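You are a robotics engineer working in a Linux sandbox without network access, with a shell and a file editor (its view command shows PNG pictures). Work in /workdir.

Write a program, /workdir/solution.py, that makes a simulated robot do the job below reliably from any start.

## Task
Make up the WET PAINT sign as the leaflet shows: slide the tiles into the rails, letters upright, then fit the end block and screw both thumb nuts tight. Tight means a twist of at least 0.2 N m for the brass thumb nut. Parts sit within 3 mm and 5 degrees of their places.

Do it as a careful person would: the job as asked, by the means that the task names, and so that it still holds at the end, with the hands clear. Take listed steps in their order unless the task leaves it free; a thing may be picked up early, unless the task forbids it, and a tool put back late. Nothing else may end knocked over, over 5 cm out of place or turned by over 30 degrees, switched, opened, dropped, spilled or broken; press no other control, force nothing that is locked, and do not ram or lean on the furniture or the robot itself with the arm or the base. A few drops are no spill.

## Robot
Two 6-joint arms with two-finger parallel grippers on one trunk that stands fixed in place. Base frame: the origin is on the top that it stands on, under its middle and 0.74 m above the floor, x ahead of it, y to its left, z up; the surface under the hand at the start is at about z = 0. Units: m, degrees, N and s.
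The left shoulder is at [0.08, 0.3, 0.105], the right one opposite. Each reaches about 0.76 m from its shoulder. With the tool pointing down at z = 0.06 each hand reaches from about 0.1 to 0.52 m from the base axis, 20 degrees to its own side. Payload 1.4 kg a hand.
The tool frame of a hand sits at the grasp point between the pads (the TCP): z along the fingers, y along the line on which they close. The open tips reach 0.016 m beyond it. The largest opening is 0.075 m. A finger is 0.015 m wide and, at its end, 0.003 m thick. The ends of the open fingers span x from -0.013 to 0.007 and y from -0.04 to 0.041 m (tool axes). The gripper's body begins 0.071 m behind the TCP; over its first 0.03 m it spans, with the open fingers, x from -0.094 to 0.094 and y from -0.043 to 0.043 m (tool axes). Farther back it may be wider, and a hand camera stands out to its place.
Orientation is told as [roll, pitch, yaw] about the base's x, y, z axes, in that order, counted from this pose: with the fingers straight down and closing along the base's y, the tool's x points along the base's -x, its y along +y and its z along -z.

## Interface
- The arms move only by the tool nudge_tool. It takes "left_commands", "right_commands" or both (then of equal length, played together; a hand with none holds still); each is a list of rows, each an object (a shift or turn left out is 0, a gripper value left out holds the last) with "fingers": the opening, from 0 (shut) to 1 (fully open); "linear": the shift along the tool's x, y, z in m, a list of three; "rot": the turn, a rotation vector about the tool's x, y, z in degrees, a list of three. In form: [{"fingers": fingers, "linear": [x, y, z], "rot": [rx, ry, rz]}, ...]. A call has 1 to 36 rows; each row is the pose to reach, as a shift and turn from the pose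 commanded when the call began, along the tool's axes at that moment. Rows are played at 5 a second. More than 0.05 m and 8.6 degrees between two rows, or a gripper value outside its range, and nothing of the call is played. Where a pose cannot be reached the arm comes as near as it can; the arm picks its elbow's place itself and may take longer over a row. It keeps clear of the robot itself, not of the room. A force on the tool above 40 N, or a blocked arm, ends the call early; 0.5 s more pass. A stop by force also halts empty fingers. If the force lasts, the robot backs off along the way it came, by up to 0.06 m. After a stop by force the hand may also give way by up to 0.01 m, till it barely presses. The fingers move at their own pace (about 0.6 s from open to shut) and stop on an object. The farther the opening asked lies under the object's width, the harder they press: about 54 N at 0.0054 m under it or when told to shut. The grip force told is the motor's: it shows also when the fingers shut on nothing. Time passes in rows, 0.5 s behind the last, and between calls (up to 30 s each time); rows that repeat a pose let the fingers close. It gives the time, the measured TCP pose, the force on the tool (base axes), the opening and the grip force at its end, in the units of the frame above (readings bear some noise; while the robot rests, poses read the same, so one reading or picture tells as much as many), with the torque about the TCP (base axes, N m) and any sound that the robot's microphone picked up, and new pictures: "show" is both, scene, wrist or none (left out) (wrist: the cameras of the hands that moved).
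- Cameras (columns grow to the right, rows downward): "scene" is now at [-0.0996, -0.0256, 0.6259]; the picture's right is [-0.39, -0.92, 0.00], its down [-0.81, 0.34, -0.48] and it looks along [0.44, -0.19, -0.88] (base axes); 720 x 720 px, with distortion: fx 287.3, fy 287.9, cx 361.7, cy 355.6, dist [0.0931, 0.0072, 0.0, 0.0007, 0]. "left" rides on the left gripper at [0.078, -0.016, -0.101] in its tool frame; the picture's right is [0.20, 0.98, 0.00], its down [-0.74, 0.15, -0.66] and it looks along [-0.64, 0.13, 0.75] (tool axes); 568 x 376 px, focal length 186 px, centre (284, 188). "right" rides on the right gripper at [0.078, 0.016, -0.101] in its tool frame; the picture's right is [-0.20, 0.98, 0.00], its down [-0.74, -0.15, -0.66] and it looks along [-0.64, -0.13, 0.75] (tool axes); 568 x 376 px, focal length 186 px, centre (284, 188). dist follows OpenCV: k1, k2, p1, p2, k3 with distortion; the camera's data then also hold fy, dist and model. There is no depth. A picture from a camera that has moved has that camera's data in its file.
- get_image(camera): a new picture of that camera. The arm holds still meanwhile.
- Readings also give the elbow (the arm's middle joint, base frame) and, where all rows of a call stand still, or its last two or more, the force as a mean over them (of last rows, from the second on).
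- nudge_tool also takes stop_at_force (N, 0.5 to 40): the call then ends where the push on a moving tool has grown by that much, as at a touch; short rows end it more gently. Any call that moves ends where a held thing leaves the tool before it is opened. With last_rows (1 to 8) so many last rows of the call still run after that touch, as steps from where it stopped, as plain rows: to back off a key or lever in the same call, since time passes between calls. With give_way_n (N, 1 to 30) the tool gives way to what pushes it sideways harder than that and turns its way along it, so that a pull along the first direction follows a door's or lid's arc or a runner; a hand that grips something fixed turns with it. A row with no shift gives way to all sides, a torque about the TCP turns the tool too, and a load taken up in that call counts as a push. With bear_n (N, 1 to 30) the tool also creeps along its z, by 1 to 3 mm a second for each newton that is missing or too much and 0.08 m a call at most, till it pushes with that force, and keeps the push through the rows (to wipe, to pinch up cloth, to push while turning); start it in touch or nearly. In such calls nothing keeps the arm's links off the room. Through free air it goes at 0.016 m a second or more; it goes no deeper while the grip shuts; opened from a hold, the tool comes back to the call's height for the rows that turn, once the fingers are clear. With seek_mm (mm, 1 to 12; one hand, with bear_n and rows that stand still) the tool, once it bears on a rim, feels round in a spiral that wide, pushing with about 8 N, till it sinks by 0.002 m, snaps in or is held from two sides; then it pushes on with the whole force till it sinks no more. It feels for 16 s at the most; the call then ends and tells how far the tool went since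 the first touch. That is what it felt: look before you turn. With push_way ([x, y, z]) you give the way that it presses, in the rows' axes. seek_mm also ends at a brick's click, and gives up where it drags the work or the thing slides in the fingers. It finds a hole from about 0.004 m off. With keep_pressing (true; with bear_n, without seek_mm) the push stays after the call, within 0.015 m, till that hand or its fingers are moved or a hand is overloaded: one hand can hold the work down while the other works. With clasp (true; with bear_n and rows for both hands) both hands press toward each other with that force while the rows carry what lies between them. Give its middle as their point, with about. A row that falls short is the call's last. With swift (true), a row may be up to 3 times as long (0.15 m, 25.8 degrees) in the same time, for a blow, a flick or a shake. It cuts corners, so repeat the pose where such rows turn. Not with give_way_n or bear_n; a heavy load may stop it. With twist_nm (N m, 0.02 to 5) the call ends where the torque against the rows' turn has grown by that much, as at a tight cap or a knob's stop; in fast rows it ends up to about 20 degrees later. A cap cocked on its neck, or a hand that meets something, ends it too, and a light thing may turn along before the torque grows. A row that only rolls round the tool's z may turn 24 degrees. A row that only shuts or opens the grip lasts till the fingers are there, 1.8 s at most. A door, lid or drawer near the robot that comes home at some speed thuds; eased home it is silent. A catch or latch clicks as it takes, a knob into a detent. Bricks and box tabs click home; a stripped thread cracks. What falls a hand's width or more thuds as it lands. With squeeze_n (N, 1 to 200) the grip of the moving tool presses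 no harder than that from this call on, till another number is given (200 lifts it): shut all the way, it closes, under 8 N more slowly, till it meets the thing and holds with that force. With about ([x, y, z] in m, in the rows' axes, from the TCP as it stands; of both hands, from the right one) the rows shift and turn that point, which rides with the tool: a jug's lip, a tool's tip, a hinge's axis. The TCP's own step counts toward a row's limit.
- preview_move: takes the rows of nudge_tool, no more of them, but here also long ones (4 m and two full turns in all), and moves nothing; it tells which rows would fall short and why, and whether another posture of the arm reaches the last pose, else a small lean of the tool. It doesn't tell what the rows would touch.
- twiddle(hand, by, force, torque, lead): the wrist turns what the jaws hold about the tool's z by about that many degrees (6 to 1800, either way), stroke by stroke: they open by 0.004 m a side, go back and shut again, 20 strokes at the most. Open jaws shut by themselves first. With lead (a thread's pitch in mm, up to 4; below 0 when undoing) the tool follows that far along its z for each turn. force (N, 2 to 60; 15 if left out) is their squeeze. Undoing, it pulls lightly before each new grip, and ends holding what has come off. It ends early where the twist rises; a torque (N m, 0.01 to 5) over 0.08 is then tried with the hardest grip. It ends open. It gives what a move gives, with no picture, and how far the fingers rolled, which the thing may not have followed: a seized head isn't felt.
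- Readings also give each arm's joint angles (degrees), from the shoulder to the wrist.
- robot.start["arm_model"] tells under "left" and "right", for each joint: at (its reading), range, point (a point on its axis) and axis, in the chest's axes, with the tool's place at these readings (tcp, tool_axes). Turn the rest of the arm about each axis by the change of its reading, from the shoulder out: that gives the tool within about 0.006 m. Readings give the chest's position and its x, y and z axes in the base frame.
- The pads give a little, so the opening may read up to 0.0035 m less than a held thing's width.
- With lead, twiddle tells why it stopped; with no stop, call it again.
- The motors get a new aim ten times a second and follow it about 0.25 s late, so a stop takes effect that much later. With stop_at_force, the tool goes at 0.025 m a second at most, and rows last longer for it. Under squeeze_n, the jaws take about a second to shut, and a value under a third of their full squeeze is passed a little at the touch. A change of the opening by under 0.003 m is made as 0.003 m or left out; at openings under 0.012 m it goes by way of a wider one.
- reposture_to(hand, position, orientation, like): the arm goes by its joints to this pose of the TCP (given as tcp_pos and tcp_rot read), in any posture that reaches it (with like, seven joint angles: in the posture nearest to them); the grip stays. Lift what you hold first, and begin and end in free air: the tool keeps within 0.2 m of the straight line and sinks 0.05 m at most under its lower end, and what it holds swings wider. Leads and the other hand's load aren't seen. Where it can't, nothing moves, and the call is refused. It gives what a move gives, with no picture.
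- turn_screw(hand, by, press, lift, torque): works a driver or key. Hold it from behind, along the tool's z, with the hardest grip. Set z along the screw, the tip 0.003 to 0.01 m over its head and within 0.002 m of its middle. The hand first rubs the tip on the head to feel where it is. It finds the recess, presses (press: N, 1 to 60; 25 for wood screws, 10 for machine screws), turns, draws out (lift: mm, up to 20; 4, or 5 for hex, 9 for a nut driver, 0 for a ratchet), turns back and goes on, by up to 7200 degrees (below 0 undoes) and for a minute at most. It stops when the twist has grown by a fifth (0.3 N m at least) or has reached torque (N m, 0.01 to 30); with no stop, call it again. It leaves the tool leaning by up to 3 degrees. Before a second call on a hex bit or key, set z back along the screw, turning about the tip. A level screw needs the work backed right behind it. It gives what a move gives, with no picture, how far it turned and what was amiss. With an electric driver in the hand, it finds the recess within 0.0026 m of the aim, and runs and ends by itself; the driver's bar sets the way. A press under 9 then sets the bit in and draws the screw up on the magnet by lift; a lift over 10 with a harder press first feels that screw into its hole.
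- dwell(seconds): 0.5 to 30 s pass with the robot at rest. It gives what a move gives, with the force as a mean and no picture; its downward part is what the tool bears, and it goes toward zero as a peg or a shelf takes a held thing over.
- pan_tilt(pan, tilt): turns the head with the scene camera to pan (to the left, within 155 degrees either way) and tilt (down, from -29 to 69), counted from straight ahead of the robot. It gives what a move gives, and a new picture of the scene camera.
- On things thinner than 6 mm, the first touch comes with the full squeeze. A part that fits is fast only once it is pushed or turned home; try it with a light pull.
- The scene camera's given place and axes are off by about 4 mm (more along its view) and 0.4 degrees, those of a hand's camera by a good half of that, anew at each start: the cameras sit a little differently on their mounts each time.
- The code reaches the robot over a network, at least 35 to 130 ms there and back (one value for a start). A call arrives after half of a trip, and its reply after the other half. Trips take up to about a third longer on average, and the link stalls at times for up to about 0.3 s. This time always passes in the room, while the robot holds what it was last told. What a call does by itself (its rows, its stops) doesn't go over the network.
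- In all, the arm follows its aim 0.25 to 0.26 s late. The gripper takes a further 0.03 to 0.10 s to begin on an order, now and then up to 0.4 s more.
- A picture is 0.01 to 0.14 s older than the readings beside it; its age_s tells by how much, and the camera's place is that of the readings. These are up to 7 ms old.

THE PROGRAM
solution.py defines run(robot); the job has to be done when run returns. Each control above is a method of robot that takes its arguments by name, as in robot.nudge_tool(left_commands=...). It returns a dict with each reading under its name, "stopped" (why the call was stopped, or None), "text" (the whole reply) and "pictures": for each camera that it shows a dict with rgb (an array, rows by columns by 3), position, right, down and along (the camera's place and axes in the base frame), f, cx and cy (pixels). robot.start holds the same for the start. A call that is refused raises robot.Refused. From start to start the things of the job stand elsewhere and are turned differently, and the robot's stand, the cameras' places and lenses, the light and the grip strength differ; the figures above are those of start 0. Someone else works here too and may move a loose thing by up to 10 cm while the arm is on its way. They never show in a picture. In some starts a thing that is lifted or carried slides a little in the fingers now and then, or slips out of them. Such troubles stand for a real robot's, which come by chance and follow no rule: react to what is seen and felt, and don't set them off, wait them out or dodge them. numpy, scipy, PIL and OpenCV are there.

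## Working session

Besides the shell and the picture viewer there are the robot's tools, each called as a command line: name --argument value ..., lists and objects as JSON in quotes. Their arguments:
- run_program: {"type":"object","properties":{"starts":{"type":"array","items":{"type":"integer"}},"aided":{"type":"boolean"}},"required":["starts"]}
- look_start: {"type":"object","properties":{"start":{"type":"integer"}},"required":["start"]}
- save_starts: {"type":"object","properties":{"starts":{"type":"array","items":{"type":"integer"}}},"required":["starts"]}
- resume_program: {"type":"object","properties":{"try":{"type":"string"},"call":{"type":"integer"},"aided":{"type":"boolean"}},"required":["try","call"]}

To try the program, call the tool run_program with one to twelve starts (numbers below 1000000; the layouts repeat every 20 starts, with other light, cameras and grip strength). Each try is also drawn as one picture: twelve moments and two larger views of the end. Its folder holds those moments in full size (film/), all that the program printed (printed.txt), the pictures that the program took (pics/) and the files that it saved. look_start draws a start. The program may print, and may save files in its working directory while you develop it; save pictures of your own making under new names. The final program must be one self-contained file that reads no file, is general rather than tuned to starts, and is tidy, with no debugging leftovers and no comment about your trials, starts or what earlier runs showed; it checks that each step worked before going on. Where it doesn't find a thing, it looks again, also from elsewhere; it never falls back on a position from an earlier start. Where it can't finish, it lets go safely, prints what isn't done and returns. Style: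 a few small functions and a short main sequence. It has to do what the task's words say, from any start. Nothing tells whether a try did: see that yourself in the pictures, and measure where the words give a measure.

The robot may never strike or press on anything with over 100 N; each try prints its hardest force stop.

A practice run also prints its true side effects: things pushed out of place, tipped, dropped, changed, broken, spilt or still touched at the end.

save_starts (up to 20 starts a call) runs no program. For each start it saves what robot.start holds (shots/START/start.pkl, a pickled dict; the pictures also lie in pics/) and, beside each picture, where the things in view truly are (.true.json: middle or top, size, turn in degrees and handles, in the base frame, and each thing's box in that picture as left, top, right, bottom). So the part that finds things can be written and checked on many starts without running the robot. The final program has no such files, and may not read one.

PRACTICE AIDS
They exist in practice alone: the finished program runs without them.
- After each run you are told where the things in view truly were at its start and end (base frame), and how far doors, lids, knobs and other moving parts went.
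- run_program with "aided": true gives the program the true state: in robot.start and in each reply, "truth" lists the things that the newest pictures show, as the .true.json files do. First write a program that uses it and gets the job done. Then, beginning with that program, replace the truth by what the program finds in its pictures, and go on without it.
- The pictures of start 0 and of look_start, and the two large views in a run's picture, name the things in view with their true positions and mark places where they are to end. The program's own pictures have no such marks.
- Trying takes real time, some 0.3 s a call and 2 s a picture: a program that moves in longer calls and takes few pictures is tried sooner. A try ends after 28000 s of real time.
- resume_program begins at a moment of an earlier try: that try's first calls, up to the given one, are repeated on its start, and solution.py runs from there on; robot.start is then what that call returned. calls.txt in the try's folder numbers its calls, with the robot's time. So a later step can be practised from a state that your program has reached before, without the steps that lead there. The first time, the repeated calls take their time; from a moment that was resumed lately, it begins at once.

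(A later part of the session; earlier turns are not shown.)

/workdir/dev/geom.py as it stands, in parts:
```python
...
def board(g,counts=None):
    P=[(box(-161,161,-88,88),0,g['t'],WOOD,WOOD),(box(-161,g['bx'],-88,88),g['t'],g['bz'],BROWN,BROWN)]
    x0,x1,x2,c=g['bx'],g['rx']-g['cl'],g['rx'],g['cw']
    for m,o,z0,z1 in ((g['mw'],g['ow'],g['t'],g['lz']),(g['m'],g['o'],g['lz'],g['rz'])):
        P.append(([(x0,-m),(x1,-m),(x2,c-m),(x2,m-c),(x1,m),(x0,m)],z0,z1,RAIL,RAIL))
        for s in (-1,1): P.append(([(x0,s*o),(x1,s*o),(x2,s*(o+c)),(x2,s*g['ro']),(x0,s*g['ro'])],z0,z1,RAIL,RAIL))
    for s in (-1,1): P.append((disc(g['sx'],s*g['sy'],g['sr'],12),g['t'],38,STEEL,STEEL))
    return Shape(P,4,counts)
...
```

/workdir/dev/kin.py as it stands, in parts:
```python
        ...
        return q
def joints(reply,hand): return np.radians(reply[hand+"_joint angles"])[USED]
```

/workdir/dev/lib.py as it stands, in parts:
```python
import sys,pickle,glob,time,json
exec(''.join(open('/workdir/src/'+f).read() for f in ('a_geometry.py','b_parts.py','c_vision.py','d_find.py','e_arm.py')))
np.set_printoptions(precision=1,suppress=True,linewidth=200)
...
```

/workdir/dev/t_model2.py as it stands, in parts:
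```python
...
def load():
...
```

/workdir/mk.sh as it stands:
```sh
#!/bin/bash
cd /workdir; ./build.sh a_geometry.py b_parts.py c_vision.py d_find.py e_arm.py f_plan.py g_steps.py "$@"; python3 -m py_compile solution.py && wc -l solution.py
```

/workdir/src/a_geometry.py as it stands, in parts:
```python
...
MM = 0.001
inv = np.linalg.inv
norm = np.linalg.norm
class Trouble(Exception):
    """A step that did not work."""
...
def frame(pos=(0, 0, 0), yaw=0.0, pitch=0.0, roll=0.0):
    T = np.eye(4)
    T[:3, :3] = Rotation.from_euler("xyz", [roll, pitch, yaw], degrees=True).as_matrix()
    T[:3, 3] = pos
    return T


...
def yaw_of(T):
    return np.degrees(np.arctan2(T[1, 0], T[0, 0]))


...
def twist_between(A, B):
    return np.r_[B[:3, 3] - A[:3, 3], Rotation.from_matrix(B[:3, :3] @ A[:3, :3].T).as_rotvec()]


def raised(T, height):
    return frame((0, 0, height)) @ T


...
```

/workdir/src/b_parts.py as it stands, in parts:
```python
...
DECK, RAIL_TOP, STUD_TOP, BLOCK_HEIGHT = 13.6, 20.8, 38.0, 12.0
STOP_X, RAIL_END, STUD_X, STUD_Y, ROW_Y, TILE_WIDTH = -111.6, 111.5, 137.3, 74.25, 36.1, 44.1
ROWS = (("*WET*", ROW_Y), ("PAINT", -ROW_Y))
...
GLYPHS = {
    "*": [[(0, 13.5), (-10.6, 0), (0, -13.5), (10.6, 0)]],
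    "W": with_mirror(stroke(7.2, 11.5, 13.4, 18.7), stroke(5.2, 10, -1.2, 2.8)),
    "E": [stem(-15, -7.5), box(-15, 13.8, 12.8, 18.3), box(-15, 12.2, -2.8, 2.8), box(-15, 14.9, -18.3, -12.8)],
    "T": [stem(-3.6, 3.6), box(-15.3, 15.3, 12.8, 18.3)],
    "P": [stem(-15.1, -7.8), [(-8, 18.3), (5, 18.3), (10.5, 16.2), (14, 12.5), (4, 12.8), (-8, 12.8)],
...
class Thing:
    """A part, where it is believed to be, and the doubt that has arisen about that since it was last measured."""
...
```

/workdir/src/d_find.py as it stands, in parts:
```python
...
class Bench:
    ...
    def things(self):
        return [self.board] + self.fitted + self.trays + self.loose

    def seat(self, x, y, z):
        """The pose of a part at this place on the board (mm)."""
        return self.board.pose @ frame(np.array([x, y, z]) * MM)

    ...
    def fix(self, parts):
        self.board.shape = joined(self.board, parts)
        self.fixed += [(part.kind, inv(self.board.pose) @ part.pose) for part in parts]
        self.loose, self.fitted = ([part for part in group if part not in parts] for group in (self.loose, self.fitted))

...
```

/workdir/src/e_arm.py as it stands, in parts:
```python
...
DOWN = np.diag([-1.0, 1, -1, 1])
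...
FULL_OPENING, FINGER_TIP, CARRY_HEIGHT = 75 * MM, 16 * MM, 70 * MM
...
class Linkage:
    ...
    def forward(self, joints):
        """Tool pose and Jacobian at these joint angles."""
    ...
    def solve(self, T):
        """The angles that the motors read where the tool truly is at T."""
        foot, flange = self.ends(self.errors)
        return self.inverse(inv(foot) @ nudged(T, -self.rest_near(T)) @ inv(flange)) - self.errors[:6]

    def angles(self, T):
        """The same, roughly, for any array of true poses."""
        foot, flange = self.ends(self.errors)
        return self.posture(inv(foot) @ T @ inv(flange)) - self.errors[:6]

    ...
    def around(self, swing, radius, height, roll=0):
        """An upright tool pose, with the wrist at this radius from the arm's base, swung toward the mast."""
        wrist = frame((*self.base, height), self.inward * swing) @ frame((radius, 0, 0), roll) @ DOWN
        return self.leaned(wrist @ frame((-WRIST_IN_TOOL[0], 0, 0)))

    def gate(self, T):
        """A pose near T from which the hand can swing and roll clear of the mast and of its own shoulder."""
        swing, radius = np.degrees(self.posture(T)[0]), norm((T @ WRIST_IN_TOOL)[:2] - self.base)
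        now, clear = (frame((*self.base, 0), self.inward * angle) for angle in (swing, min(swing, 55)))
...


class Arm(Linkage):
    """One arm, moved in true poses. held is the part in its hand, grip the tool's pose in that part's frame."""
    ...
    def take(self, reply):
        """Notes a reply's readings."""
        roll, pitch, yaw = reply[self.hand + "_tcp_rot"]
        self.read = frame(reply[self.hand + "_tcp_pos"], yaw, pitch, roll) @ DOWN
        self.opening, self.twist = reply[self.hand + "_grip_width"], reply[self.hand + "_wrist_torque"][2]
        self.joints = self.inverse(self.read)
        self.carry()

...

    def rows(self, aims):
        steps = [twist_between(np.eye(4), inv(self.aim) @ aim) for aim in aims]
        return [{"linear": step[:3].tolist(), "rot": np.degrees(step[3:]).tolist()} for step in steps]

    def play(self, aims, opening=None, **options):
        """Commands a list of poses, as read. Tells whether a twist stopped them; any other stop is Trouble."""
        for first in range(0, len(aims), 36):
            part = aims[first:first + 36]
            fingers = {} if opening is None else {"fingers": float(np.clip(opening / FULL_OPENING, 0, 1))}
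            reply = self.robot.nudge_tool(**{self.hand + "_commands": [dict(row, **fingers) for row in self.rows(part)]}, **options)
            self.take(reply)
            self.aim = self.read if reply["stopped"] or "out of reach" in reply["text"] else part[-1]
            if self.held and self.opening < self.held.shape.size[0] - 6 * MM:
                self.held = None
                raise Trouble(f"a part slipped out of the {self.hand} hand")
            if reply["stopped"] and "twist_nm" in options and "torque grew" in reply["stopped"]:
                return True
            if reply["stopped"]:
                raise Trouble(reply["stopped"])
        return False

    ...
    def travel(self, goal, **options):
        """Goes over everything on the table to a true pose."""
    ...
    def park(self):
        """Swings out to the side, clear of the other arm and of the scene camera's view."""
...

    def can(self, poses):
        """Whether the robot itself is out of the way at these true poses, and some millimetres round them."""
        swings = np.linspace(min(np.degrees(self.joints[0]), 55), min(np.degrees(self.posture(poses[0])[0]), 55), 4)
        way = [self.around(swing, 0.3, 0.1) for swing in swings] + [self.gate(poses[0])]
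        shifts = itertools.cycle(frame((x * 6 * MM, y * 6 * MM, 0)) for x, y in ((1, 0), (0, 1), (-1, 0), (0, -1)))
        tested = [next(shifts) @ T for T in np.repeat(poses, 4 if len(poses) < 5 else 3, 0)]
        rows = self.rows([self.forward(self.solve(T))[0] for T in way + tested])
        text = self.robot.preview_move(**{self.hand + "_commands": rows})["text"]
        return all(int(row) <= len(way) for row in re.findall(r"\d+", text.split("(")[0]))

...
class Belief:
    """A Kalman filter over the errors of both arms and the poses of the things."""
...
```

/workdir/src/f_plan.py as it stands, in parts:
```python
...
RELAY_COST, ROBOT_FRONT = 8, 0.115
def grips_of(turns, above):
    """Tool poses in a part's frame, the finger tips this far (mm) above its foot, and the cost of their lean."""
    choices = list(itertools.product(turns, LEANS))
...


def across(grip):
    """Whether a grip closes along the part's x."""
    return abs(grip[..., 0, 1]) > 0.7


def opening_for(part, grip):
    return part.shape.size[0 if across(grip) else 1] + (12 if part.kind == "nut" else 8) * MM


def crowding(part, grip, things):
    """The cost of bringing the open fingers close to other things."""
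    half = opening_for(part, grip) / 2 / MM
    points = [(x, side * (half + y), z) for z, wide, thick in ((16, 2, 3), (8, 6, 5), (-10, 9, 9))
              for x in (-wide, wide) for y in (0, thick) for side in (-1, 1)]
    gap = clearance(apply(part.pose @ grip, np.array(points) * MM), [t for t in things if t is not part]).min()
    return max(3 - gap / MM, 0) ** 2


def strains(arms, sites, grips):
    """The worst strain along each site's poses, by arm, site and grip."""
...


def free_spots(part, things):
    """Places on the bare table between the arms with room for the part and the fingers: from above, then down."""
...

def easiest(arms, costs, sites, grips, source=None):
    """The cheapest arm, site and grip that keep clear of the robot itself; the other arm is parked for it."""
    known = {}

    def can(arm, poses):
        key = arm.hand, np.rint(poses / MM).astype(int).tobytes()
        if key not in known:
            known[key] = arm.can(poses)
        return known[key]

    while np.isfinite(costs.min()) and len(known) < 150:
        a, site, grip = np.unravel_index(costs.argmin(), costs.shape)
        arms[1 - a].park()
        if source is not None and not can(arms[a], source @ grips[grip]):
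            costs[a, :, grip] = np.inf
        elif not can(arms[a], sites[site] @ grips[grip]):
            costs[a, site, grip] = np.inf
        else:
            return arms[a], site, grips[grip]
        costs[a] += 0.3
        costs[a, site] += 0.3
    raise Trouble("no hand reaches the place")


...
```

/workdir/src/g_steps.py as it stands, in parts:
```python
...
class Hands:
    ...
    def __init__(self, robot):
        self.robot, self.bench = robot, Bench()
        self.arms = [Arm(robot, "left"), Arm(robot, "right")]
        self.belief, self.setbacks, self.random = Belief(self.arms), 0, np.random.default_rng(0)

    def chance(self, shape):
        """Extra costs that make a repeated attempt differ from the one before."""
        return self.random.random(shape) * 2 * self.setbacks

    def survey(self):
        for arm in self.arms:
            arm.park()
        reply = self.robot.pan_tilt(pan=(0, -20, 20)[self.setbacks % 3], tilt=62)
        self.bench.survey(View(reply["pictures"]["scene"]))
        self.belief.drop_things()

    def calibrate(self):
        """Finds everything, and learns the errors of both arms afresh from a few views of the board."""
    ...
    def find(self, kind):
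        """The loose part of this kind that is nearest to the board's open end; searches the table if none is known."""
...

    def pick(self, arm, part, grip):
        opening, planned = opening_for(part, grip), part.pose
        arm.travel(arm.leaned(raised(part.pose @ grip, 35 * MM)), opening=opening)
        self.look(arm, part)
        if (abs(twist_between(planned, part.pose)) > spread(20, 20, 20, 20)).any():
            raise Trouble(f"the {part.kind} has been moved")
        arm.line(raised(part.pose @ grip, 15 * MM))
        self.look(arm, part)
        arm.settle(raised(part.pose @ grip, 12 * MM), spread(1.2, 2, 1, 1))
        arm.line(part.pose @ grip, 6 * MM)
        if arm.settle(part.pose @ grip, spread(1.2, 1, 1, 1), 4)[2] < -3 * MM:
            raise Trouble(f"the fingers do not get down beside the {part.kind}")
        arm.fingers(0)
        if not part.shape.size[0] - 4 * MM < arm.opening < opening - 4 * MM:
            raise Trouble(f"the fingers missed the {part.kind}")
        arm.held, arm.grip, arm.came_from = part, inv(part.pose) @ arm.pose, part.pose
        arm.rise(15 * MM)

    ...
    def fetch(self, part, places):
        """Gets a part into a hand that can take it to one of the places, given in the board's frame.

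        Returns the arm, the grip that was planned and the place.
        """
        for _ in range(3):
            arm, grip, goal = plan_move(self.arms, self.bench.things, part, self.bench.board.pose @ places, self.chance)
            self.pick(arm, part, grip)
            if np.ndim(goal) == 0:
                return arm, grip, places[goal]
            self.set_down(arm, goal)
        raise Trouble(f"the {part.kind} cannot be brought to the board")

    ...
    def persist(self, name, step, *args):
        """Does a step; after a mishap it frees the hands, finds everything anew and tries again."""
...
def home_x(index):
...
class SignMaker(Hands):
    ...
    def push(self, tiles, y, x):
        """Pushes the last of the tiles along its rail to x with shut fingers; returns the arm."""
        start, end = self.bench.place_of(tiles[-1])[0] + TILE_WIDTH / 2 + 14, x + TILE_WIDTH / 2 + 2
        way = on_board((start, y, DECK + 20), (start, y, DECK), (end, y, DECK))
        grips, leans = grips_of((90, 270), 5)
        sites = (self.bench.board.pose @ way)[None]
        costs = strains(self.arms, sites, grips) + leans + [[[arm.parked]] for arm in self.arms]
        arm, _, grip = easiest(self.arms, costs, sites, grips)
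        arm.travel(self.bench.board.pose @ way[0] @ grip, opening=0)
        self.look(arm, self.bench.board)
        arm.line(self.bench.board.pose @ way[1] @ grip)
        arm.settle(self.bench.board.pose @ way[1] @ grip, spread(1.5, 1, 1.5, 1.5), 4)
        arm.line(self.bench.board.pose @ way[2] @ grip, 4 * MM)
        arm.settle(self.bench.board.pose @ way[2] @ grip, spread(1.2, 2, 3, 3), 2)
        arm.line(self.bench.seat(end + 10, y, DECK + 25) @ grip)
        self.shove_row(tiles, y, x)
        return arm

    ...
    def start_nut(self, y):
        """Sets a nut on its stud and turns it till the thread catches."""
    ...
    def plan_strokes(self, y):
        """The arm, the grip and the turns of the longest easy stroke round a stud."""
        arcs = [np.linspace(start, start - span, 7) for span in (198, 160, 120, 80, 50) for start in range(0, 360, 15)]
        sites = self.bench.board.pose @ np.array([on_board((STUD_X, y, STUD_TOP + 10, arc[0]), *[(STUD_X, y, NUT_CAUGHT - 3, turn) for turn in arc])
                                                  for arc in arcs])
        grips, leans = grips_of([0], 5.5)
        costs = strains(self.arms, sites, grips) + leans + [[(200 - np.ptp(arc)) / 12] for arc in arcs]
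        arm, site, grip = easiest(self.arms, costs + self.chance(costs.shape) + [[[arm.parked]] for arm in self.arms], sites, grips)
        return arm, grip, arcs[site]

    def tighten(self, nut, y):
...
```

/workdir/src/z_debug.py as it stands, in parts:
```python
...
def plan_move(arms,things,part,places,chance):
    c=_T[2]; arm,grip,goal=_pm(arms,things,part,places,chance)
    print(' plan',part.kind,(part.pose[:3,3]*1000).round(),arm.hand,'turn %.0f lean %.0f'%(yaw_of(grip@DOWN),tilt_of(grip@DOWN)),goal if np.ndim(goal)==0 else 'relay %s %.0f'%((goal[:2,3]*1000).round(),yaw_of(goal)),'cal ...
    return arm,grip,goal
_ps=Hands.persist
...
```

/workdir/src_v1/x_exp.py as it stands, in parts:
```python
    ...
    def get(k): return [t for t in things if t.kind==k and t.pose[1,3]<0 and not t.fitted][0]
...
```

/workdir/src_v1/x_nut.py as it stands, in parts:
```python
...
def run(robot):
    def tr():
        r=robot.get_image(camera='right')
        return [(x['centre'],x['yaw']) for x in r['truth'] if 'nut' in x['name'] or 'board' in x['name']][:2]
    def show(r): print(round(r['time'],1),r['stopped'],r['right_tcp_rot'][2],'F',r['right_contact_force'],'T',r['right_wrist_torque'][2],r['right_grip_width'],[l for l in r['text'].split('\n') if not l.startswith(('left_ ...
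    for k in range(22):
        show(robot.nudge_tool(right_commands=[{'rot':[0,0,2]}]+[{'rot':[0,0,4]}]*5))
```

```bash
cd /workdir && python3 - <<'E'
def cut(f,a,b,new):
    s=open('src/'+f).read(); i=s.index(a); j=s.index(b,i); open('src/'+f,'w').write(s[:i]+new+s[j:])
cut('e_arm.py','    def rows(','    def play(','''    def rows(self, aims):
        """Rows that lead through these poses; their turn counts on past half a revolution."""
        rows, last = [], np.zeros(3)
        for aim in aims:
            shift, turn = np.split(twist_between(np.eye(4), inv(self.aim) @ aim), 2)
            last = min(turn, turn * (1 - 2 * np.pi / max(norm(turn), 1e-9)), key=lambda way: norm(way - last))
            rows.append({"linear": shift.tolist(), "rot": np.degrees(last).tolist()})
        return rows

''')
import pickle,re
C=pickle.load(open('runs/018_start43/calls.pkl','rb'))
for n,k,t in C:
    if 1120<n<1146:
        d=dict(l.split(': ',1) for l in t.split('\n') if ': ' in l); h='right'
        print(n,len(k.get('right_commands',[])),d[h+'_tcp_pos'],d[h+'_tcp_rot'],d[h+'_joint angles'],d[h+'_contact_force'],'reach' in t)
E
grep -n -A14 'plan nut \[  67' runs/018_start43/out.txt | grep -v '!!' | head; tail -5 runs/018_start43/out.txt | cut -c1-200
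```

```text
1129 36 [0.0872, -0.1879, 0.0867] [0.0, 31.2, 56.9] [66.3, 4.7, 0.0, 122.1, 84.1, 85.2, 8.0] [1.7, -1.1, -0.6] False
1130 1 [0.0865, -0.1867, 0.0731] [-0.1, 30.8, 56.5] [66.4, 5.7, 0.0, 124.1, 80.7, 85.0, 8.5] [-0.5, -0.2, 2.9] False
1132 3 [0.0861, -0.1869, 0.073] [-0.1, 30.9, 56.6] [66.5, 5.7, 0.0, 124.1, 80.7, 85.0, 8.6] [-0.1, -1.8, 0.6] True
1134 1 [0.086, -0.1869, 0.073] [-0.1, 30.9, 56.6] [66.5, 5.7, 0.0, 124.1, 80.7, 85.0, 8.6] [-0.3, -0.3, 0.1] True
1135 1 [0.086, -0.1869, 0.073] [-0.1, 30.9, 56.6] [66.5, 5.7, 0.0, 124.1, 80.7, 85.0, 8.6] [0.5, -0.2, 1.1] True
1136 1 [0.086, -0.1869, 0.073] [-0.1, 30.9, 56.6] [66.6, 5.7, 0.0, 124.1, 80.7, 85.0, 8.6] [0.4, -0.4, 1.3] True
1137 1 [0.086, -0.1869, 0.073] [-0.1, 30.9, 56.6] [66.6, 5.7, 0.0, 124.1, 80.7, 85.0, 8.6] [0.7, -0.7, 1.3] True
1138 1 [0.086, -0.1869, 0.073] [-0.1, 30.9, 56.6] [66.6, 5.7, 0.0, 124.1, 80.7, 85.0, 8.6] [0.5, -0.3, 1.2] True
1139 1 [0.086, -0.1869, 0.073] [-0.1, 30.9, 56.6] [66.6, 5.7, 0.0, 124.1, 80.7, 85.0, 8.6] [-0.4, 0.2, 0.2] True
1140 1 [0.086, -0.187, 0.0729] [-0.1, 30.9, 56.6] [66.6, 5.7, 0.0, 124.1, 80.7, 85.0, 8.6] [0.0, 0.6, 0.7] True
1141 1 [0.086, -0.187, 0.0729] [-0.1, 30.9, 56.6] [66.6, 5.7, 0.0, 124.1, 80.7, 85.0, 8.6] [-0.2, -0.7, 0.5] True
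1142 6 [0.086, -0.187, 0.0729] [-0.1, 30.9, 56.6] [66.6, 5.7, 0.0, 124.1, 80.7, 85.0, 8.6] [0.4, -0.7, 0.9] True
1143 1 [0.086, -0.187, 0.0729] [-0.1, 30.9, 56.6] [66.6, 5.7, 0.0, 124.1, 80.7, 85.0, 8.6] [0.5, 0.0, 0.7] True
1144 1 [0.086, -0.187, 0.0729] [-0.1, 30.9, 56.6] [66.6, 5.7, 0.0, 124.1, 80.7, 85.0, 8.6] [0.1, -1.8, 1.0] True
1145 1 [0.086, -0.187, 0.0729] [-0.1, 30.9, 56.6] [66.6, 5.7, 0.0, 124.1, 80.7, 85.0, 8.6] [0.0, -1.2, 0.0] True
172: plan nut [  67. -173.    0.] right turn -120 lean 24 relay [160. 140.] 90 calls 80
173- L110 c1131 r [-1.9 -0.7 -1.1  0.  -0.1 -0.1] >nut:0.98
175- L111 c1133 r [ 0.2  0.1 -0.4 -0.1 -0.  -0.2] >nut:0.95
184-   settle left [ -0.5   1.3 -23.5   0.2   0.2   0.1] 8
a thumb nut: no hand reaches the place
 S113 board[299, 72, 0]:0.93 tray:0.78 tray:0.75 nut[68, -174, 0]:0.76
a thumb nut: no hand reaches the place
Not done: a thumb nut and what follows it.
END t=1277 calls 1408 real 1146
```

```bash
cd /workdir && cat >> src/z_debug.py <<'E'
def assume(m,rows=0,block=False,nuts=()):
    b=m.bench; parts=[Thing(l,b.seat(home_x(i),y,DECK)) for w,y in ROWS[:rows] for i,l in enumerate(w)]
    if block: parts+=[Thing('block',b.seat(STUD_X,0,DECK))]
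    parts+=[Thing('nut',b.seat(STUD_X,y,DECK+BLOCK_HEIGHT)) for y in nuts]; b.fix(parts)
def verbose(robot):
    can=Arm.can
    def c(self,poses):
        pm=robot._r.preview_move; txt=[]
        class P:
            def preview_move(s,**k): r=pm(**k); txt.append(r['text']); return r
        old=self.robot; self.robot=P(); ok=can(self,poses); self.robot=old
        print(self.hand[0],ok,np.degrees(self.angles(poses[-1])).round().astype(int),(poses[-1][:3,3]*1000).round().astype(int),re.sub(r'(, \d+)+(, \d+)',r'..\2',txt[0])[27:150].replace('\n','|')); return ok
    Arm.can=c
E
cat > src/z_t.py <<'E'

def _run(robot):
    m=SignMaker(robot); assume(m,2,True,[STUD_Y]); m.calibrate(); verbose(robot)
    m.start_nut(-STUD_Y)
E
./mk.sh z_debug.py z_t.py
```

```text
1473 solution.py
```

resume_program --try "018_start43" --call 521

```text
start 43: the program ran to its end; ended at 1145 s after 120 calls; force stops 0; side effects: none; picture: runs/020_start43/film.png
truly, at the start (base frame, m): railed sign board middle [0.3, 0.074, 0.019], turned -148.0 degrees; diamond tile middle [0.424, 0.416, 0.011], turned -88.0 degrees; letter w tile middle [0.46, -0.195, 0.011], turned -81.0 degrees; letter e tile middle [0.335, 0.503, 0.011], turned -88.0 degrees; letter t tile middle [0.252, 0.411, 0.011], turned -88.0 degrees; diamond tile middle [0.387, -0.282, 0.011], turned -81.0 degrees; letter p tile middle [0.249, 0.501, 0.011], turned -88.0 degrees; letter a tile middle [0.472, -0.269, 0.011], turned -81.0 degrees; letter i tile middle [0.421, 0.506, 0.011], turned -88.0 degrees; letter n tile middle [0.338, 0.413, 0.011], turned -88.0 degrees; letter t tile middle [0.375, -0.208, 0.011], turned -81.0 degrees; end block middle [0.428, -0.354, 0.01], turned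 -81.0 degrees; brass thumb nut middle [0.253, -0.116, 0.007], turned 81.0 degrees; brass thumb nut middle [0.069, -0.171, 0.007], turned -136.0 degrees; end block tray middle [0.387, -0.285, 0.007], turned -81.0 degrees; tile tray middle [0.336, 0.458, 0.007], turned -88.0 degrees
truly, at the end (base frame, m): railed sign board middle [0.3, 0.074, 0.019], turned -148.0 degrees; letter w tile middle [0.357, 0.067, 0.021], turned -148.0 degrees; letter e tile middle [0.319, 0.044, 0.021], turned -148.0 degrees; letter t tile middle [0.207, 0.059, 0.021], turned -148.0 degrees; diamond tile middle [0.394, 0.09, 0.021], turned -148.0 degrees; letter p tile middle [0.356, 0.152, 0.021], turned -148.0 degrees; letter a tile middle [0.319, 0.129, 0.021], turned -148.0 degrees; letter i tile middle [0.281, 0.106, 0.021], turned -148.0 degrees; letter n tile middle [0.244, 0.083, 0.021], turned -148.0 degrees; letter t tile middle [0.282, 0.021, 0.021], turned -148.0 degrees; end block middle [0.184, 0.003, 0.02], turned 32.0 degrees; brass thumb nut middle [0.069, -0.171, 0.007], turned -136.0 degrees; end block tray middle [0.387, -0.285, 0.007], turned -81.0 degrees; tile tray middle [0.336, 0.458, 0.007], turned -88.0 degrees; orange t-shirt middle [0.297, -0.54, 0.035], its own corners (two of the hem, then the upper outer ends) [[0.216, -0.535, 0.002], [0.292, -0.517, 0.001], [0.313, -0.638, 0.001], [0.236, -0.467, 0.003]], the middle of its top edge [0.389, -0.593, 0.002], 17% lying open
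```

```bash
cd /workdir && grep -v '^ L' runs/020_start43/out.txt | cut -c1-170 | awk 'NR<30 || NR%4==0' | head -70
```

```text
 S1 board[299, 73, 0]:0.87 tray:0.68 tray:0.75 nut[68, -174, 0]:0.76
 cal left [-0.3  0.7  0.3  3.  -0.1  1.5] [13.8  0.2  2.8  0.3  0.   0.1] lens [ 0.1  1.5  3.9 -0.  -0.1 -0.3] 0.84
 cal right [ 0.3  0.1 -0.5 -6.2  1.6 -2.2] [-27.6   0.9   1.3  -0.5  -0.4   0.1] lens [ 0.6  0.7 -2.4  0.1  0.1  0.3] 0.93
r False [ 56 -25 149  63  87  59] [  68 -174   22] : row 6.., 13 (row 6: the arm would meet the robot's body; short by 0.041 m and 4.0 degrees; no clear posture reaches t
r False [ 53 -32 152  66  88  86] [  68 -174   22] : row 6.., 13 (row 6: the arm would meet the robot's body; short by 0.047 m and 4.0 degrees; no clear posture reaches t
r False [ 62 -21 146  61  87  35] [  68 -174   22] : row 6.., 13 (row 6: the arm would meet the robot's body; short by 0.017 m and 3.0 degrees; no clear posture reaches t
r False [ 69 -18 144  60  88  12] [  68 -174   22] : row 6.., 13 (row 6: the arm would meet the robot's body; short by 0.007 m and 2.0 degrees; no clear posture reaches t
r False [ 65 -32 151  68  96  97] [  66 -173   21] : row 6.., 13 (row 6: the arm would meet the robot's body; short by 0.05 m and 8.0 degrees; no clear posture reaches th
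r False [ 65 -31 150  63  95  68] [  66 -174   21] : row 6.., 13 (row 6: the arm would meet the robot's body; short by 0.043 m and 7.0 degrees; no clear posture reaches t
r False [ 67 -29 150  60  92  40] [  66 -175   21] : row 6.., 13 (row 6: the arm would meet the robot's body; short by 0.017 m and 3.0 degrees; no clear posture reaches t
r False [ 71 -29 149  58  89  14] [  67 -176   21] : row 6.., 13 (row 6: the arm would meet the robot's body; short by 0.037 m and 8.0 degrees; no clear posture reaches t
r False [ 77 -18 144  60  88 -10] [  68 -174   22] : row 6.., 13 (row 6: the arm would meet the robot's body; short by 0.055 m and 17.0 degrees; no clear posture reaches 
l False [83 51 56 70 82 80] [  70 -174   21]  row 6.., 13 (row 6: the arm would meet the robot's body; short by 0.049 m and 6.0 degrees; no clear posture reaches the la
r False [ 74 -28 149  58  86 -13] [  68 -177   21] : row 6.., 13 (row 6: the arm would meet the robot's body; short by 0.072 m and 18.0 degrees; no clear posture reaches 
l False [86 49 56 70 90 84] [  68 -174   22]  row 6.., 13 (row 6: the arm would meet the robot's body; short by 0.05 m and 6.0 degrees; no clear posture reaches the las
r False [ 78 -29 149  60  83 -39] [  69 -176   21] : row 6.., 13 (row 6: the arm would meet the robot's body; short by 0.049 m and 13.0 degrees; no clear posture reaches 
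l False [80 53 54 72 74 77] [  73 -174   21]  row 6.., 13 (row 6: the arm would meet the robot's body; short by 0.048 m and 6.0 degrees; no clear posture reaches the la
r False [ 80 -30 150  64  81 -67] [  70 -175   21] : row 6.., 13 (row 6: the arm would meet the robot's body; short by 0.049 m and 13.0 degrees; no clear posture reaches 
r False [ 81 -31 150  69  80 -96] [  70 -174   21] : row 6.., 13 (row 6: the arm would meet the robot's body; short by 0.049 m and 13.0 degrees; no clear posture reaches 
r False [ 69 -32 151  65  72 -78] [  72 -177   21] : row 6.., 13 (row 6: the arm would meet the robot's body; short by 0.049 m and 9.0 degrees; no clear posture reaches t
l False [ 80  37  82  51  75 109] [  72 -172   21]  row 6.., 13 (row 6: the arm would meet the robot's body; short by 0.03 m and 4.0 degrees; no clear posture reaches the
r False [ 70 -36 153  60  76 -46] [  70 -178   21] : row 6.., 13 (row 6: the arm would meet the robot's body; short by 0.053 m and 10.0 degrees; no clear posture reaches 
l False [ 83  39  76  57  82 111] [  70 -173   21]  row 6.., 13 (row 6: the arm would meet the robot's body; short by 0.031 m and 4.0 degrees; no clear posture reaches th
r False [ 84 -21 146  61  88 -33] [  68 -174   22] : row 6.., 13 (row 6: the arm would meet the robot's body; short by 0.046 m and 15.0 degrees; no clear posture reaches 
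r False [ 71 -39 154  57  83 -15] [  68 -179   21] : row 6.., 13 (row 6: the arm would meet the robot's body; short by 0.089 m and 18.0 degrees; no clear posture reaches 
l False [89 50 54 68 97 57] [  66 -173   21]  row 6.., 13 (row 6: the arm would meet the robot's body; short by 0.068 m and 8.0 degrees; no clear posture reaches the la
r False [ 73 -40 154  56  91  16] [  66 -178   21] : row 6.., 13 (row 6: the arm would meet the robot's body; short by 0.058 m and 12.0 degrees; no clear posture reaches 
l False [90 51 51 66 94 28] [  67 -172   21]  row 6.., 13 (row 6: the arm would meet the robot's body; short by 0.07 m and 9.0 degrees; no clear posture reaches the las
r False [ 75 -38 153  59  99  47] [  64 -177   21] : row 6.., 13 (row 6: the arm would meet the robot's body; short by 0.019 m and 4.0 degrees; no clear posture reaches t
l False [86 58 41 77 90 54] [  68 -174   22]  row 6.., 13 (row 6: the arm would meet the robot's body; short by 0.067 m and 8.0 degrees; no clear posture reaches the la
r False [ 58 -12 142  63  84  30] [  70 -173   21] : row 6.., 13 (row 6: the arm would meet the robot's body; short by 0.019 m and 3.0 degrees; no clear posture reaches t
r False [ 41 -42 157  69  80 104] [  69 -176   21] : row 6.., 13 (row 6: the arm would meet the robot's body; short by 0.062 m and 1.0 degrees; no clear posture reaches t
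r False [ 68  -9 139  64  86  11] [  69 -172   21] : row 8 (row 8: the arm would meet the robot's body; short by 0.003 m and 0.0 degrees; another posture of the arm reach
l False [ 86  43  68  65  90 114] [  68 -174   22]  row 6.., 13 (row 6: the arm would meet the robot's body; short by 0.033 m and 4.0 degrees; no clear posture reaches th
r False [ 66 -50 158  56  79 -19] [  68 -181   20] : row 6.., 13 (row 6: the arm would meet the robot's body; short by 0.108 m and 18.0 degrees; no clear posture reaches 
l False [ 92  45  63  60 104  59] [  64 -172   21]  row 6.., 13 (row 6: the arm would meet the robot's body; short by 0.07 m and 9.0 degrees; no clear posture reaches the
l False [ 91  42  68  52  82 -31] [  70 -170   21]  row 6.., 13 (row 6: the arm would meet the robot's body; short by 0.022 m and 3.0 degrees; no clear posture reaches th
r False [ 78  -9 139  64  89  -9] [  68 -172   21] : row 6.., 13 (row 6: the arm would meet the robot's body; short by 0.03 m and 11.0 degrees; no clear posture reaches t
l False [ 88  41  71  53  69 -63] [  74 -171   20]  row 6.., 13 (row 6: the arm would meet the robot's body; short by 0.035 m and 4.0 degrees; no clear posture reaches th
r False [ 80   0 134  67  90  -7] [  68 -170   21] : row 6.., 13 (row 6: the arm would meet the robot's body; short by 0.031 m and 14.0 degrees; no clear posture reaches 
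l False [91 33 85 34 90 -1] [  68 -168   20]  row 6.., 13 (row 6: the arm would meet the robot's body; short by 0.057 m and 7.0 degrees; no clear posture reaches the la
r False [ 14 -34 161  66  64  75] [  71 -180   20] : row 6.., 13 (row 6: the arm would meet the robot's body; short by 0.052 m and 0.0 degrees; no clear posture reaches t
r True [ 66   9 129  72  85   8] [  71 -169   20] 
   !! call 26 ["right hand out of reach, approached as far as the arm can: row 1 (row 1: the arm would meet the robot's body; short by 0.007 m and 1.0 degrees)"]
   !! call 30 ["right hand out of reach, approached as far as the arm can: row 1 (row 1: the arm would meet the robot's body; short by 0.007 m and 1.0 degrees)"]
   settle left [ -1.2   1.6 -24.   -0.8   0.6  -0.1] 8
   !! call 37 ["right hand out of reach, approached as far as the arm can: row 1 (row 1: the arm would meet the robot's body; short by 0.006 m and 1.0 degrees)"]
  File "solution.py", line 1453, in run
    m.start_nut(-STUD_Y)
                    ~~~~~~~~~~^^^^^^^^^^^^^
  File "solution.py", line 1063, in pick
```

```bash
cd /workdir && cat > src/z_t.py <<'E'

def _run(robot):
    m=SignMaker(robot); assume(m,2,True,[STUD_Y]); m.calibrate(); a=m.arms[1]; nut=m.find('nut'); r=robot._r
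    a.travel(a.around(50,.28,.1))
    def pv(Ts): return r.preview_move(right_commands=a.rows([a.forward(a.solve(T))[0] for T in Ts]))['text']
    for turn in(-150,-120,-90):
      for lean in(8,16,24,32,40):
        G=frame(nut.pose[:3,3]+(0,0,.0055),yaw_of(nut.pose)+turn,lean)@frame((0,0,FINGER_TIP))@DOWN
        s=''.join('X' if 'short' in pv([a.gate(G),raised(G,h*MM)]) else '.' for h in range(0,121,10))
        t=pv([a.gate(raised(G,.12))]+[raised(G,h*MM) for h in range(120,-1,-5)])
        print(turn,lean,np.degrees(a.angles(G)).round(),s,re.sub(r'(, \d+)+(, \d+)',r'..\2',t)[27:120])
    print(pv([a.gate(G)]))
E
./mk.sh z_debug.py z_t.py
```

```text
1481 solution.py
```

resume_program --try "018_start43" --call 521

```text
start 43: the program ran to its end; ended at 1147 s after 232 calls; force stops 0; side effects: none; picture: runs/021_start43/film.png
truly, at the start (base frame, m): railed sign board middle [0.3, 0.074, 0.019], turned -148.0 degrees; diamond tile middle [0.424, 0.416, 0.011], turned -88.0 degrees; letter w tile middle [0.46, -0.195, 0.011], turned -81.0 degrees; letter e tile middle [0.335, 0.503, 0.011], turned -88.0 degrees; letter t tile middle [0.252, 0.411, 0.011], turned -88.0 degrees; diamond tile middle [0.387, -0.282, 0.011], turned -81.0 degrees; letter p tile middle [0.249, 0.501, 0.011], turned -88.0 degrees; letter a tile middle [0.472, -0.269, 0.011], turned -81.0 degrees; letter i tile middle [0.421, 0.506, 0.011], turned -88.0 degrees; letter n tile middle [0.338, 0.413, 0.011], turned -88.0 degrees; letter t tile middle [0.375, -0.208, 0.011], turned -81.0 degrees; end block middle [0.428, -0.354, 0.01], turned -81.0 degrees; brass thumb nut middle [0.253, -0.116, 0.007], turned 81.0 degrees; brass thumb nut middle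 [0.069, -0.171, 0.007], turned -136.0 degrees; end block tray middle [0.387, -0.285, 0.007], turned -81.0 degrees; tile tray middle [0.336, 0.458, 0.007], turned -88.0 degrees
truly, at the end (base frame, m): railed sign board middle [0.3, 0.074, 0.019], turned -148.0 degrees; diamond tile middle [0.245, -0.003, 0.021], turned -148.0 degrees; letter w tile middle [0.357, 0.067, 0.021], turned -148.0 degrees; letter e tile middle [0.319, 0.044, 0.021], turned -148.0 degrees; letter t tile middle [0.207, 0.059, 0.021], turned -148.0 degrees; diamond tile middle [0.394, 0.09, 0.021], turned -148.0 degrees; letter p tile middle [0.356, 0.152, 0.021], turned -148.0 degrees; letter a tile middle [0.319, 0.129, 0.021], turned -148.0 degrees; letter i tile middle [0.281, 0.106, 0.021], turned -148.0 degrees; letter n tile middle [0.244, 0.083, 0.021], turned -148.0 degrees; letter t tile middle [0.282, 0.021, 0.021], turned -148.0 degrees; end block middle [0.184, 0.003, 0.02], turned 32.0 degrees; brass thumb nut middle [0.223, -0.06, 0.033], turned 82.0 degrees; brass thumb nut middle [0.069, -0.171, 0.007], turned -136.0 degrees; end block tray middle [0.387, -0.285, 0.007], turned -81.0 degrees; tile tray middle [0.336, 0.458, 0.007], turned -88.0 degrees
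```

```bash
cd /workdir && grep -v '^ L' runs/021_start43/out.txt | cut -c1-190 | tail -n +4
```

```text
-150 8 [ 58. -12. 142.  63.  84.  30.] XXXXXX.....XX : row 2.., 26 (row 2: joint 4 at its end (1 is at the shoulder); short by 0.054 m and 9.0 deg
-150 16 [ 55.  -3. 138.  66.  81.  26.] XXXXXX...XXXX : row 2.., 26 (row 2: joint 4 at its end (1 is at the shoulder); short by 0.048 m and 12.0 de
-150 24 [ 52.   6. 133.  70.  78.  23.] XXXXXX..XXXXX : row 2.., 26 (row 2: joint 4 at its end (1 is at the shoulder); short by 0.028 m and 19.0 de
-150 32 [ 51.  14. 129.  73.  77.  20.] XXXXXXXXXXXXX : row 2.., 26 (row 2: joint 4 at its end (1 is at the shoulder); short by 0.013 m and 29.0 de
-150 40 [ 49.  23. 125.  77.  75.  17.] XXXXXXXXXXXXX : row 2.., 26 (row 2: joint 4 at its end (1 is at the shoulder); short by 0.018 m and 39.0 de
-120 8 [ 68.  -9. 139.  64.  86.  10.] ...........XX : row 2.., 5 (row 2: joint 4 at its end (1 is at the shoulder); short by 0.055 m and 16.0 deg
-120 16 [ 67.   1. 134.  67.  86.   9.] .........XXXX : row 2.., 9 (row 2: joint 4 at its end (1 is at the shoulder); short by 0.044 m and 21.0 deg
-120 24 [ 66.   9. 129.  72.  85.   8.] ........XXXXX : row 2.., 12 (row 2: joint 4 at its end (1 is at the shoulder); short by 0.033 m and 28.0 de
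-120 32 [ 66.  18. 124.  76.  84.   7.] ......XXXXXXX : row 2.., 15 (row 2: joint 4 at its end (1 is at the shoulder); short by 0.027 m and 36.0 de
-120 40 [ 66.  26. 120.  81.  84.   7.] ....XXXXXXXXX : row 2.., 18 (row 2: joint 4 at its end (1 is at the shoulder); short by 0.028 m and 43.0 de
-90 8 [ 78.  -9. 139.  64.  89.  -9.] XXXXXXX....XX : row 2.., 26 (row 2: joint 4 at its end (1 is at the shoulder); short by 0.061 m and 23.0 de
-90 16 [ 80.   0. 134.  67.  91.  -7.] XXXXXXX..XXXX : row 2.., 26 (row 2: joint 4 at its end (1 is at the shoulder); short by 0.056 m and 30.0 de
-90 24 [ 81.   9. 130.  71.  91.  -6.] XXXXXXXXXXXXX : row 2.., 26 (row 2: joint 4 at its end (1 is at the shoulder); short by 0.051 m and 36.0 de
-90 32 [ 81.  18. 125.  76.  92.  -5.] XXXXXXXXXXXXX : row 2.., 26 (row 2: joint 4 at its end (1 is at the shoulder); short by 0.051 m and 43.0 de
-90 40 [ 82.  26. 120.  80.  93.  -4.] XXXXXXXXXXXXX : row 2.., 26 (row 2: joint 4 at its end (1 is at the shoulder); short by 0.055 m and 49.0 de
every row is in reach
END t=1121 calls 21 real 60
```

```bash
cd /workdir && python3 - <<'E'
def sub(f,a,b,n=1):
    s=open('src/'+f).read(); assert s.count(a)>=1,(f,a); open('src/'+f,'w').write(s.replace(a,b) if n==0 else s.replace(a,b,n))
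def cut(f,a,b,new):
    s=open('src/'+f).read(); i=s.index(a); j=s.index(b,i) if b else len(s); open('src/'+f,'w').write(s[:i]+new+s[j:])
cut('e_arm.py','    def rows(','            self.take(reply)','''    def commands(self, aims, opening):
        """The rows that lead through these poses; their turn counts on past half a revolution."""
        rows, last = [], np.zeros(3)
        fingers = {} if opening is None else {"fingers": float(min(opening / FULL_OPENING, 1))}
        for aim in aims:
            shift, turn = np.split(twist_between(np.eye(4), inv(self.aim) @ aim), 2)
            last = min(turn, turn * (1 - 2 * np.pi / max(norm(turn), 1e-9)), key=lambda way: norm(way - last))
            rows.append({"linear": shift.tolist(), "rot": np.degrees(last).tolist(), **fingers})
        return {self.hand + "_commands": rows}

    def play(self, aims, opening=None, **options):
        """Commands a list of poses, as read. Tells whether a twist stopped them; any other stop is Trouble."""
        for first in range(0, len(aims), 36):
            part = aims[first:first + 36]
            reply = self.robot.nudge_tool(**self.commands(part, opening), **options)
''')
sub('e_arm.py','def can(self, poses):','def can(self, poses, opening):')
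sub('e_arm.py','''        rows = self.rows([self.forward(self.solve(T))[0] for T in way + tested])
        text = self.robot.preview_move(**{self.hand + "_commands": rows})["text"]
''','''        aims = [self.forward(self.solve(T))[0] for T in way + tested]
        text = self.robot.preview_move(**self.commands(aims, opening))["text"]
''')
cut('f_plan.py','def opening_for','    points = [','''def crowding(part, grip, opening, things):
    """The cost of bringing the open fingers close to other things."""
    half = opening / 2 / MM
''')
cut('f_plan.py','def easiest',None,'''def easiest(arms, costs, sites, grips, openings, source=None):
    """The cheapest arm, site and grip that keep clear of the robot itself; the other arm is parked for it."""
    known, openings = {}, np.broadcast_to(openings, len(grips))

    def can(arm, poses, grip):
        key = arm.hand, grip, poses.tobytes()
        if key not in known:
            known[key] = arm.can(poses @ grips[grip], openings[grip])
        return known[key]

    while np.isfinite(costs.min()) and len(known) < 200:
        a, site, grip = np.unravel_index(costs.argmin(), costs.shape)
        arms[1 - a].park()
        if source is not None and not can(arms[a], source, grip):
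            costs[a, :, grip] = np.inf
        elif not can(arms[a], sites[site], grip):
            costs[a, site, grip] = np.inf
            costs[a, site] += 0.3
        else:
            return arms[a], site, grip
        costs[a] += 0.3
    raise Trouble("no hand reaches the place")


def plan_move(arms, things, part, places, setbacks):
    """Arm, grip and opening that take a part to one of the places, or to a spot from which a hand can.

    Also returns the index of that place or the pose of that spot. After setbacks the choice varies.
    """
    turns = {"nut": range(0, 360, 30), "block": (90, 270)}.get(part.kind, range(0, 360, 90))
    grips, leans = grips_of(turns, 4.5 if part.kind in GLYPHS else 5.5)
    fitting = across(grips) | (part.kind == "nut")
    widths = np.where(fitting, *part.shape.size[:2])
    openings = np.where(setbacks % 2, FULL_OPENING, widths + (12 if part.kind == "nut" else 8) * MM)
    source = np.array([raised(part.pose, 15 * MM), part.pose])
    take = strains(arms, source[None], grips) + leans + np.where(fitting, 0, 3)
    take += [crowding(part, *choice, things) for choice in zip(grips, openings)] + chance(take.shape, setbacks)
    sites, put = places, strains(arms, places, grips) + np.where(fitting, 0, np.inf)
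    if setbacks or (take + put).min() > 1:
        spots = free_spots(part, things)
        there = strains(arms, spots, grips)
        onward = (there + put.min(1, keepdims=True) + leans).min((0, 2))
        sites, put = np.concatenate([places, spots]), np.concatenate([put, there + onward[:, None] + RELAY_COST], 1)
    arm, site, grip = easiest(arms, take + put, sites, grips, openings, source)
    return arm, grips[grip], openings[grip], (site if site < len(places) else sites[site, 1])
''')
sub('f_plan.py','def across(','''def chance(shape, setbacks):
    """Extra costs that make a repeated attempt differ from the one before."""
    return np.random.default_rng(setbacks).random(shape) * 2 * setbacks


def across(''')
sub('g_steps.py','self.belief, self.setbacks, self.random = Belief(self.arms), 0, np.random.default_rng(0)','self.belief, self.setbacks = Belief(self.arms), 0')
cut('g_steps.py','    def chance(','    def survey','')
sub('g_steps.py','''    def pick(self, arm, part, grip):
        opening, planned = opening_for(part, grip), part.pose
''','''    def pick(self, arm, part, grip, opening):
        planned = part.pose
''')
sub('g_steps.py','''            arm, grip, goal = plan_move(self.arms, self.bench.things, part, self.bench.board.pose @ places, self.chance)
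            self.pick(arm, part, grip)
''','''            goals = self.bench.board.pose @ places
            arm, grip, opening, goal = plan_move(self.arms, self.bench.things, part, goals, self.setbacks)
            self.pick(arm, part, grip, opening)
''')
sub('g_steps.py','''        arm, _, grip = easiest(self.arms, costs, sites, grips)
''','''        arm, _, choice = easiest(self.arms, costs, sites, grips, 0)
        grip = grips[choice]
''')
sub('g_steps.py','''        arm, site, grip = easiest(self.arms, costs + self.chance(costs.shape) + [[[arm.parked]] for arm in self.arms], sites, grips)
        return arm, grip, arcs[site]
''','''        costs += chance(costs.shape, self.setbacks) + [[[arm.parked]] for arm in self.arms]
        arm, site, grip = easiest(self.arms, costs, sites, grips, 42 * MM)
        return arm, grips[grip], arcs[site]
''')
sub('g_steps.py','''        if not part.shape.size[0] - 4 * MM < arm.opening < opening - 4 * MM:
''','''        if abs(part.shape.size[:2] - arm.opening).min() > 4 * MM:
''')
sub('z_debug.py','arm,grip,goal=_pm','arm,grip,op,goal=_pm')
sub('z_debug.py','    return arm,grip,goal','    return arm,grip,op,goal')
sub('z_debug.py','def c(self,poses):','def c(self,poses,op):')
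sub('z_debug.py','ok=can(self,poses)','ok=can(self,poses,op)')
E
cat > src/z_t.py <<'E'

def _run(robot):
    m=SignMaker(robot); assume(m,2,True,[STUD_Y]); m.calibrate()
    m.persist('nut',m.start_nut,-STUD_Y)
E
./mk.sh z_debug.py z_t.py
```

```text
1474 solution.py
```

resume_program --try "018_start43" --call 521

```text
start 43: the program ran to its end; ended at 1409 s after 883 calls; force stops 0; side effects: none; picture: runs/022_start43/film.png
truly, at the start (base frame, m): railed sign board middle [0.3, 0.074, 0.019], turned -148.0 degrees; diamond tile middle [0.424, 0.416, 0.011], turned -88.0 degrees; letter w tile middle [0.46, -0.195, 0.011], turned -81.0 degrees; letter e tile middle [0.335, 0.503, 0.011], turned -88.0 degrees; letter t tile middle [0.252, 0.411, 0.011], turned -88.0 degrees; diamond tile middle [0.387, -0.282, 0.011], turned -81.0 degrees; letter p tile middle [0.249, 0.501, 0.011], turned -88.0 degrees; letter a tile middle [0.472, -0.269, 0.011], turned -81.0 degrees; letter i tile middle [0.421, 0.506, 0.011], turned -88.0 degrees; letter n tile middle [0.338, 0.413, 0.011], turned -88.0 degrees; letter t tile middle [0.375, -0.208, 0.011], turned -81.0 degrees; end block middle [0.428, -0.354, 0.01], turned -81.0 degrees; brass thumb nut middle [0.253, -0.116, 0.007], turned 81.0 degrees; brass thumb nut middle [0.069, -0.171, 0.007], turned -136.0 degrees; end block tray middle [0.387, -0.285, 0.007], turned -81.0 degrees; tile tray middle [0.336, 0.458, 0.007], turned -88.0 degrees
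truly, at the end (base frame, m): railed sign board middle [0.3, 0.074, 0.019], turned -148.0 degrees; diamond tile middle [0.245, -0.003, 0.021], turned -148.0 degrees; letter w tile middle [0.357, 0.067, 0.021], turned -148.0 degrees; letter e tile middle [0.319, 0.044, 0.021], turned -148.0 degrees; letter t tile middle [0.207, 0.059, 0.021], turned -148.0 degrees; diamond tile middle [0.394, 0.09, 0.021], turned -148.0 degrees; letter p tile middle [0.356, 0.152, 0.021], turned -148.0 degrees; letter a tile middle [0.319, 0.129, 0.021], turned -148.0 degrees; letter i tile middle [0.281, 0.106, 0.021], turned -148.0 degrees; letter n tile middle [0.244, 0.083, 0.021], turned -148.0 degrees; letter t tile middle [0.282, 0.021, 0.021], turned -148.0 degrees; end block middle [0.184, 0.003, 0.02], turned 32.0 degrees; brass thumb nut middle [0.223, -0.06, 0.033], turned 82.0 degrees; brass thumb nut middle [0.069, -0.171, 0.007], turned -136.0 degrees; orange t-shirt middle [0.297, -0.54, 0.035], its own corners (two of the hem, then the upper outer ends) [[0.216, -0.535, 0.002], [0.292, -0.517, 0.001], [0.313, -0.638, 0.001], [0.236, -0.467, 0.003]], the middle of its top edge [0.389, -0.593, 0.002], 17% lying open; tile tray middle [0.336, 0.458, 0.007], turned -88.0 degrees
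```

```bash
cd /workdir && cat runs/022_start43/out.txt | cut -c1-170 | tail -n +10 | head -40
```

```text
== nut t=1115 call [20]
 plan nut [  68. -174.    0.] right turn -120 lean 24 relay [160. 140.] 90 calls 88
 L8 c111 r [-1.  -0.8 -0.9  0.1 -0.1 -0.1] >nut:0.98
   !! call 112 ["right hand out of reach, approached as far as the arm can: row 1 (row 1: the arm would meet the robot's body; short by 0.004 m and 0.0 degrees)"]
 L9 c113 r [-0.1  0.  -0.3 -0.1 -0.  -0.1] >nut:0.98
   !! call 114 ["right hand out of reach, approached as far as the arm can: row 1 (row 1: the arm would meet the robot's body; short by 0.007 m and 1.0 degrees)"]
   !! call 115 ["right hand out of reach, approached as far as the arm can: row 1 (row 1: the arm would meet the robot's body; short by 0.007 m and 1.0 degrees)"]
   !! call 116 ["right hand out of reach, approached as far as the arm can: row 1 (row 1: the arm would meet the robot's body; short by 0.007 m and 1.0 degrees)"]
   !! call 117 ["right hand out of reach, approached as far as the arm can: row 1 (row 1: the arm would meet the robot's body; short by 0.007 m and 1.0 degrees)"]
   !! call 118 ["right hand out of reach, approached as far as the arm can: row 1 (row 1: the arm would meet the robot's body; short by 0.007 m and 1.0 degrees)"]
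   !! call 119 ["right hand out of reach, approached as far as the arm can: row 1 (row 1: the arm would meet the robot's body; short by 0.007 m and 1.0 degrees)"]
   !! call 120 ["right hand out of reach, approached as far as the arm can: row 1 (row 1: the arm would meet the robot's body; short by 0.006 m and 1.0 degrees)"]
   !! call 121 ["right hand out of reach, approached as far as the arm can: row 1 (row 1: the arm would meet the robot's body; short by 0.006 m and 1.0 degrees)"]
   settle left [ -2.4   1.4 -23.4  -0.7   0.7   0.1] 8
   !! call 122 ["right hand out of reach, approached as far as the arm can: row 1 (row 1: the arm would meet the robot's body; short by 0.006 m and 0.0 degrees)"]
   !! call 123 ["right hand out of reach, approached as far as the arm can: row 1 (row 1: the arm would meet the robot's body; short by 0.007 m and 1.0 degrees)"]
   !! call 124 ["right hand out of reach, approached as far as the arm can: row 1 (row 1: the arm would meet the robot's body; short by 0.007 m and 1.0 degrees)"]
   !! call 125 ["right hand out of reach, approached as far as the arm can: row 1 (row 1: the arm would meet the robot's body; short by 0.006 m and 1.0 degrees)"]
   !! call 126 ["right hand out of reach, approached as far as the arm can: row 1 (row 1: the arm would meet the robot's body; short by 0.007 m and 1.0 degrees)"]
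   settle left [ -2.3   1.5 -35.4  -0.7   0.7   0.1] 4
nut: the fingers do not get down beside the nut
 S10 board[299, 73, 0]:0.90 tray:0.68 tray:0.00 nut[67, -173, 0]:0.76
nut: no hand reaches the place
 S11 board[300, 72, 0]:0.87 tray:0.78 tray:0.75 nut[69, -175, 0]:0.76
nut: no hand reaches the place
 S12 board[299, 72, 0]:0.88 tray:0.72 tray:0.70 nut[68, -174, 0]:0.76
nut: no hand reaches the place
 S13 board[299, 73, 0]:0.89 tray:0.93 tray:0.00 nut[67, -173, 0]:0.76
 L14 c517 l [0.2 1.9 2.2 2.4 3.2 1.9] >board:0.93
 L15 c519 l [ 1.3 -2.1  0.5  0.3  0.1  0.2] 
 L16 c521 l [-0.1  0.2 -0.6 -0.7 -0.2 -0.3] 
 L17 c524 r [-3.8 10.6  0.6  1.7 -7.   2.6] >board:0.80
 L18 c526 r [-0.3  1.6 -3.9 -0.1 -0.   0.3] 
 L19 c528 r [-1.5  1.  -0.1 -0.   0.1  0.2] 
 cal left [-0.1  1.1  0.1  2.9 -0.   1.7] [13.1 -1.1  3.7  0.   0.   0. ] lens [-0.5  1.8  3.8 -0.  -0.1 -0.3] 0.88
 cal right [ 0.6 -0.1 -0.4 -6.2  2.  -2. ] [-29.2   0.2   2.7  -0.3  -0.    0.1] lens [-0.5  1.9 -2.2  0.   0.1  0.3] 0.94
 plan nut [  67. -173.    0.] right turn -120 lean 24 relay [160. 140.] 90 calls 75
 L20 c607 r [-2.9 -1.3 -1.4  0.  -0.  -0.2] >nut:0.91
   !! call 608 ["right hand out of reach, approached as far as the arm can: row 1 (row 1: the arm would meet the robot's body; short by 0.005 m and 0.0 degrees)"]
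 L21 c609 r [ 0.   0.1 -0.3 -0.1 -0.  -0.1] >nut:0.86
```

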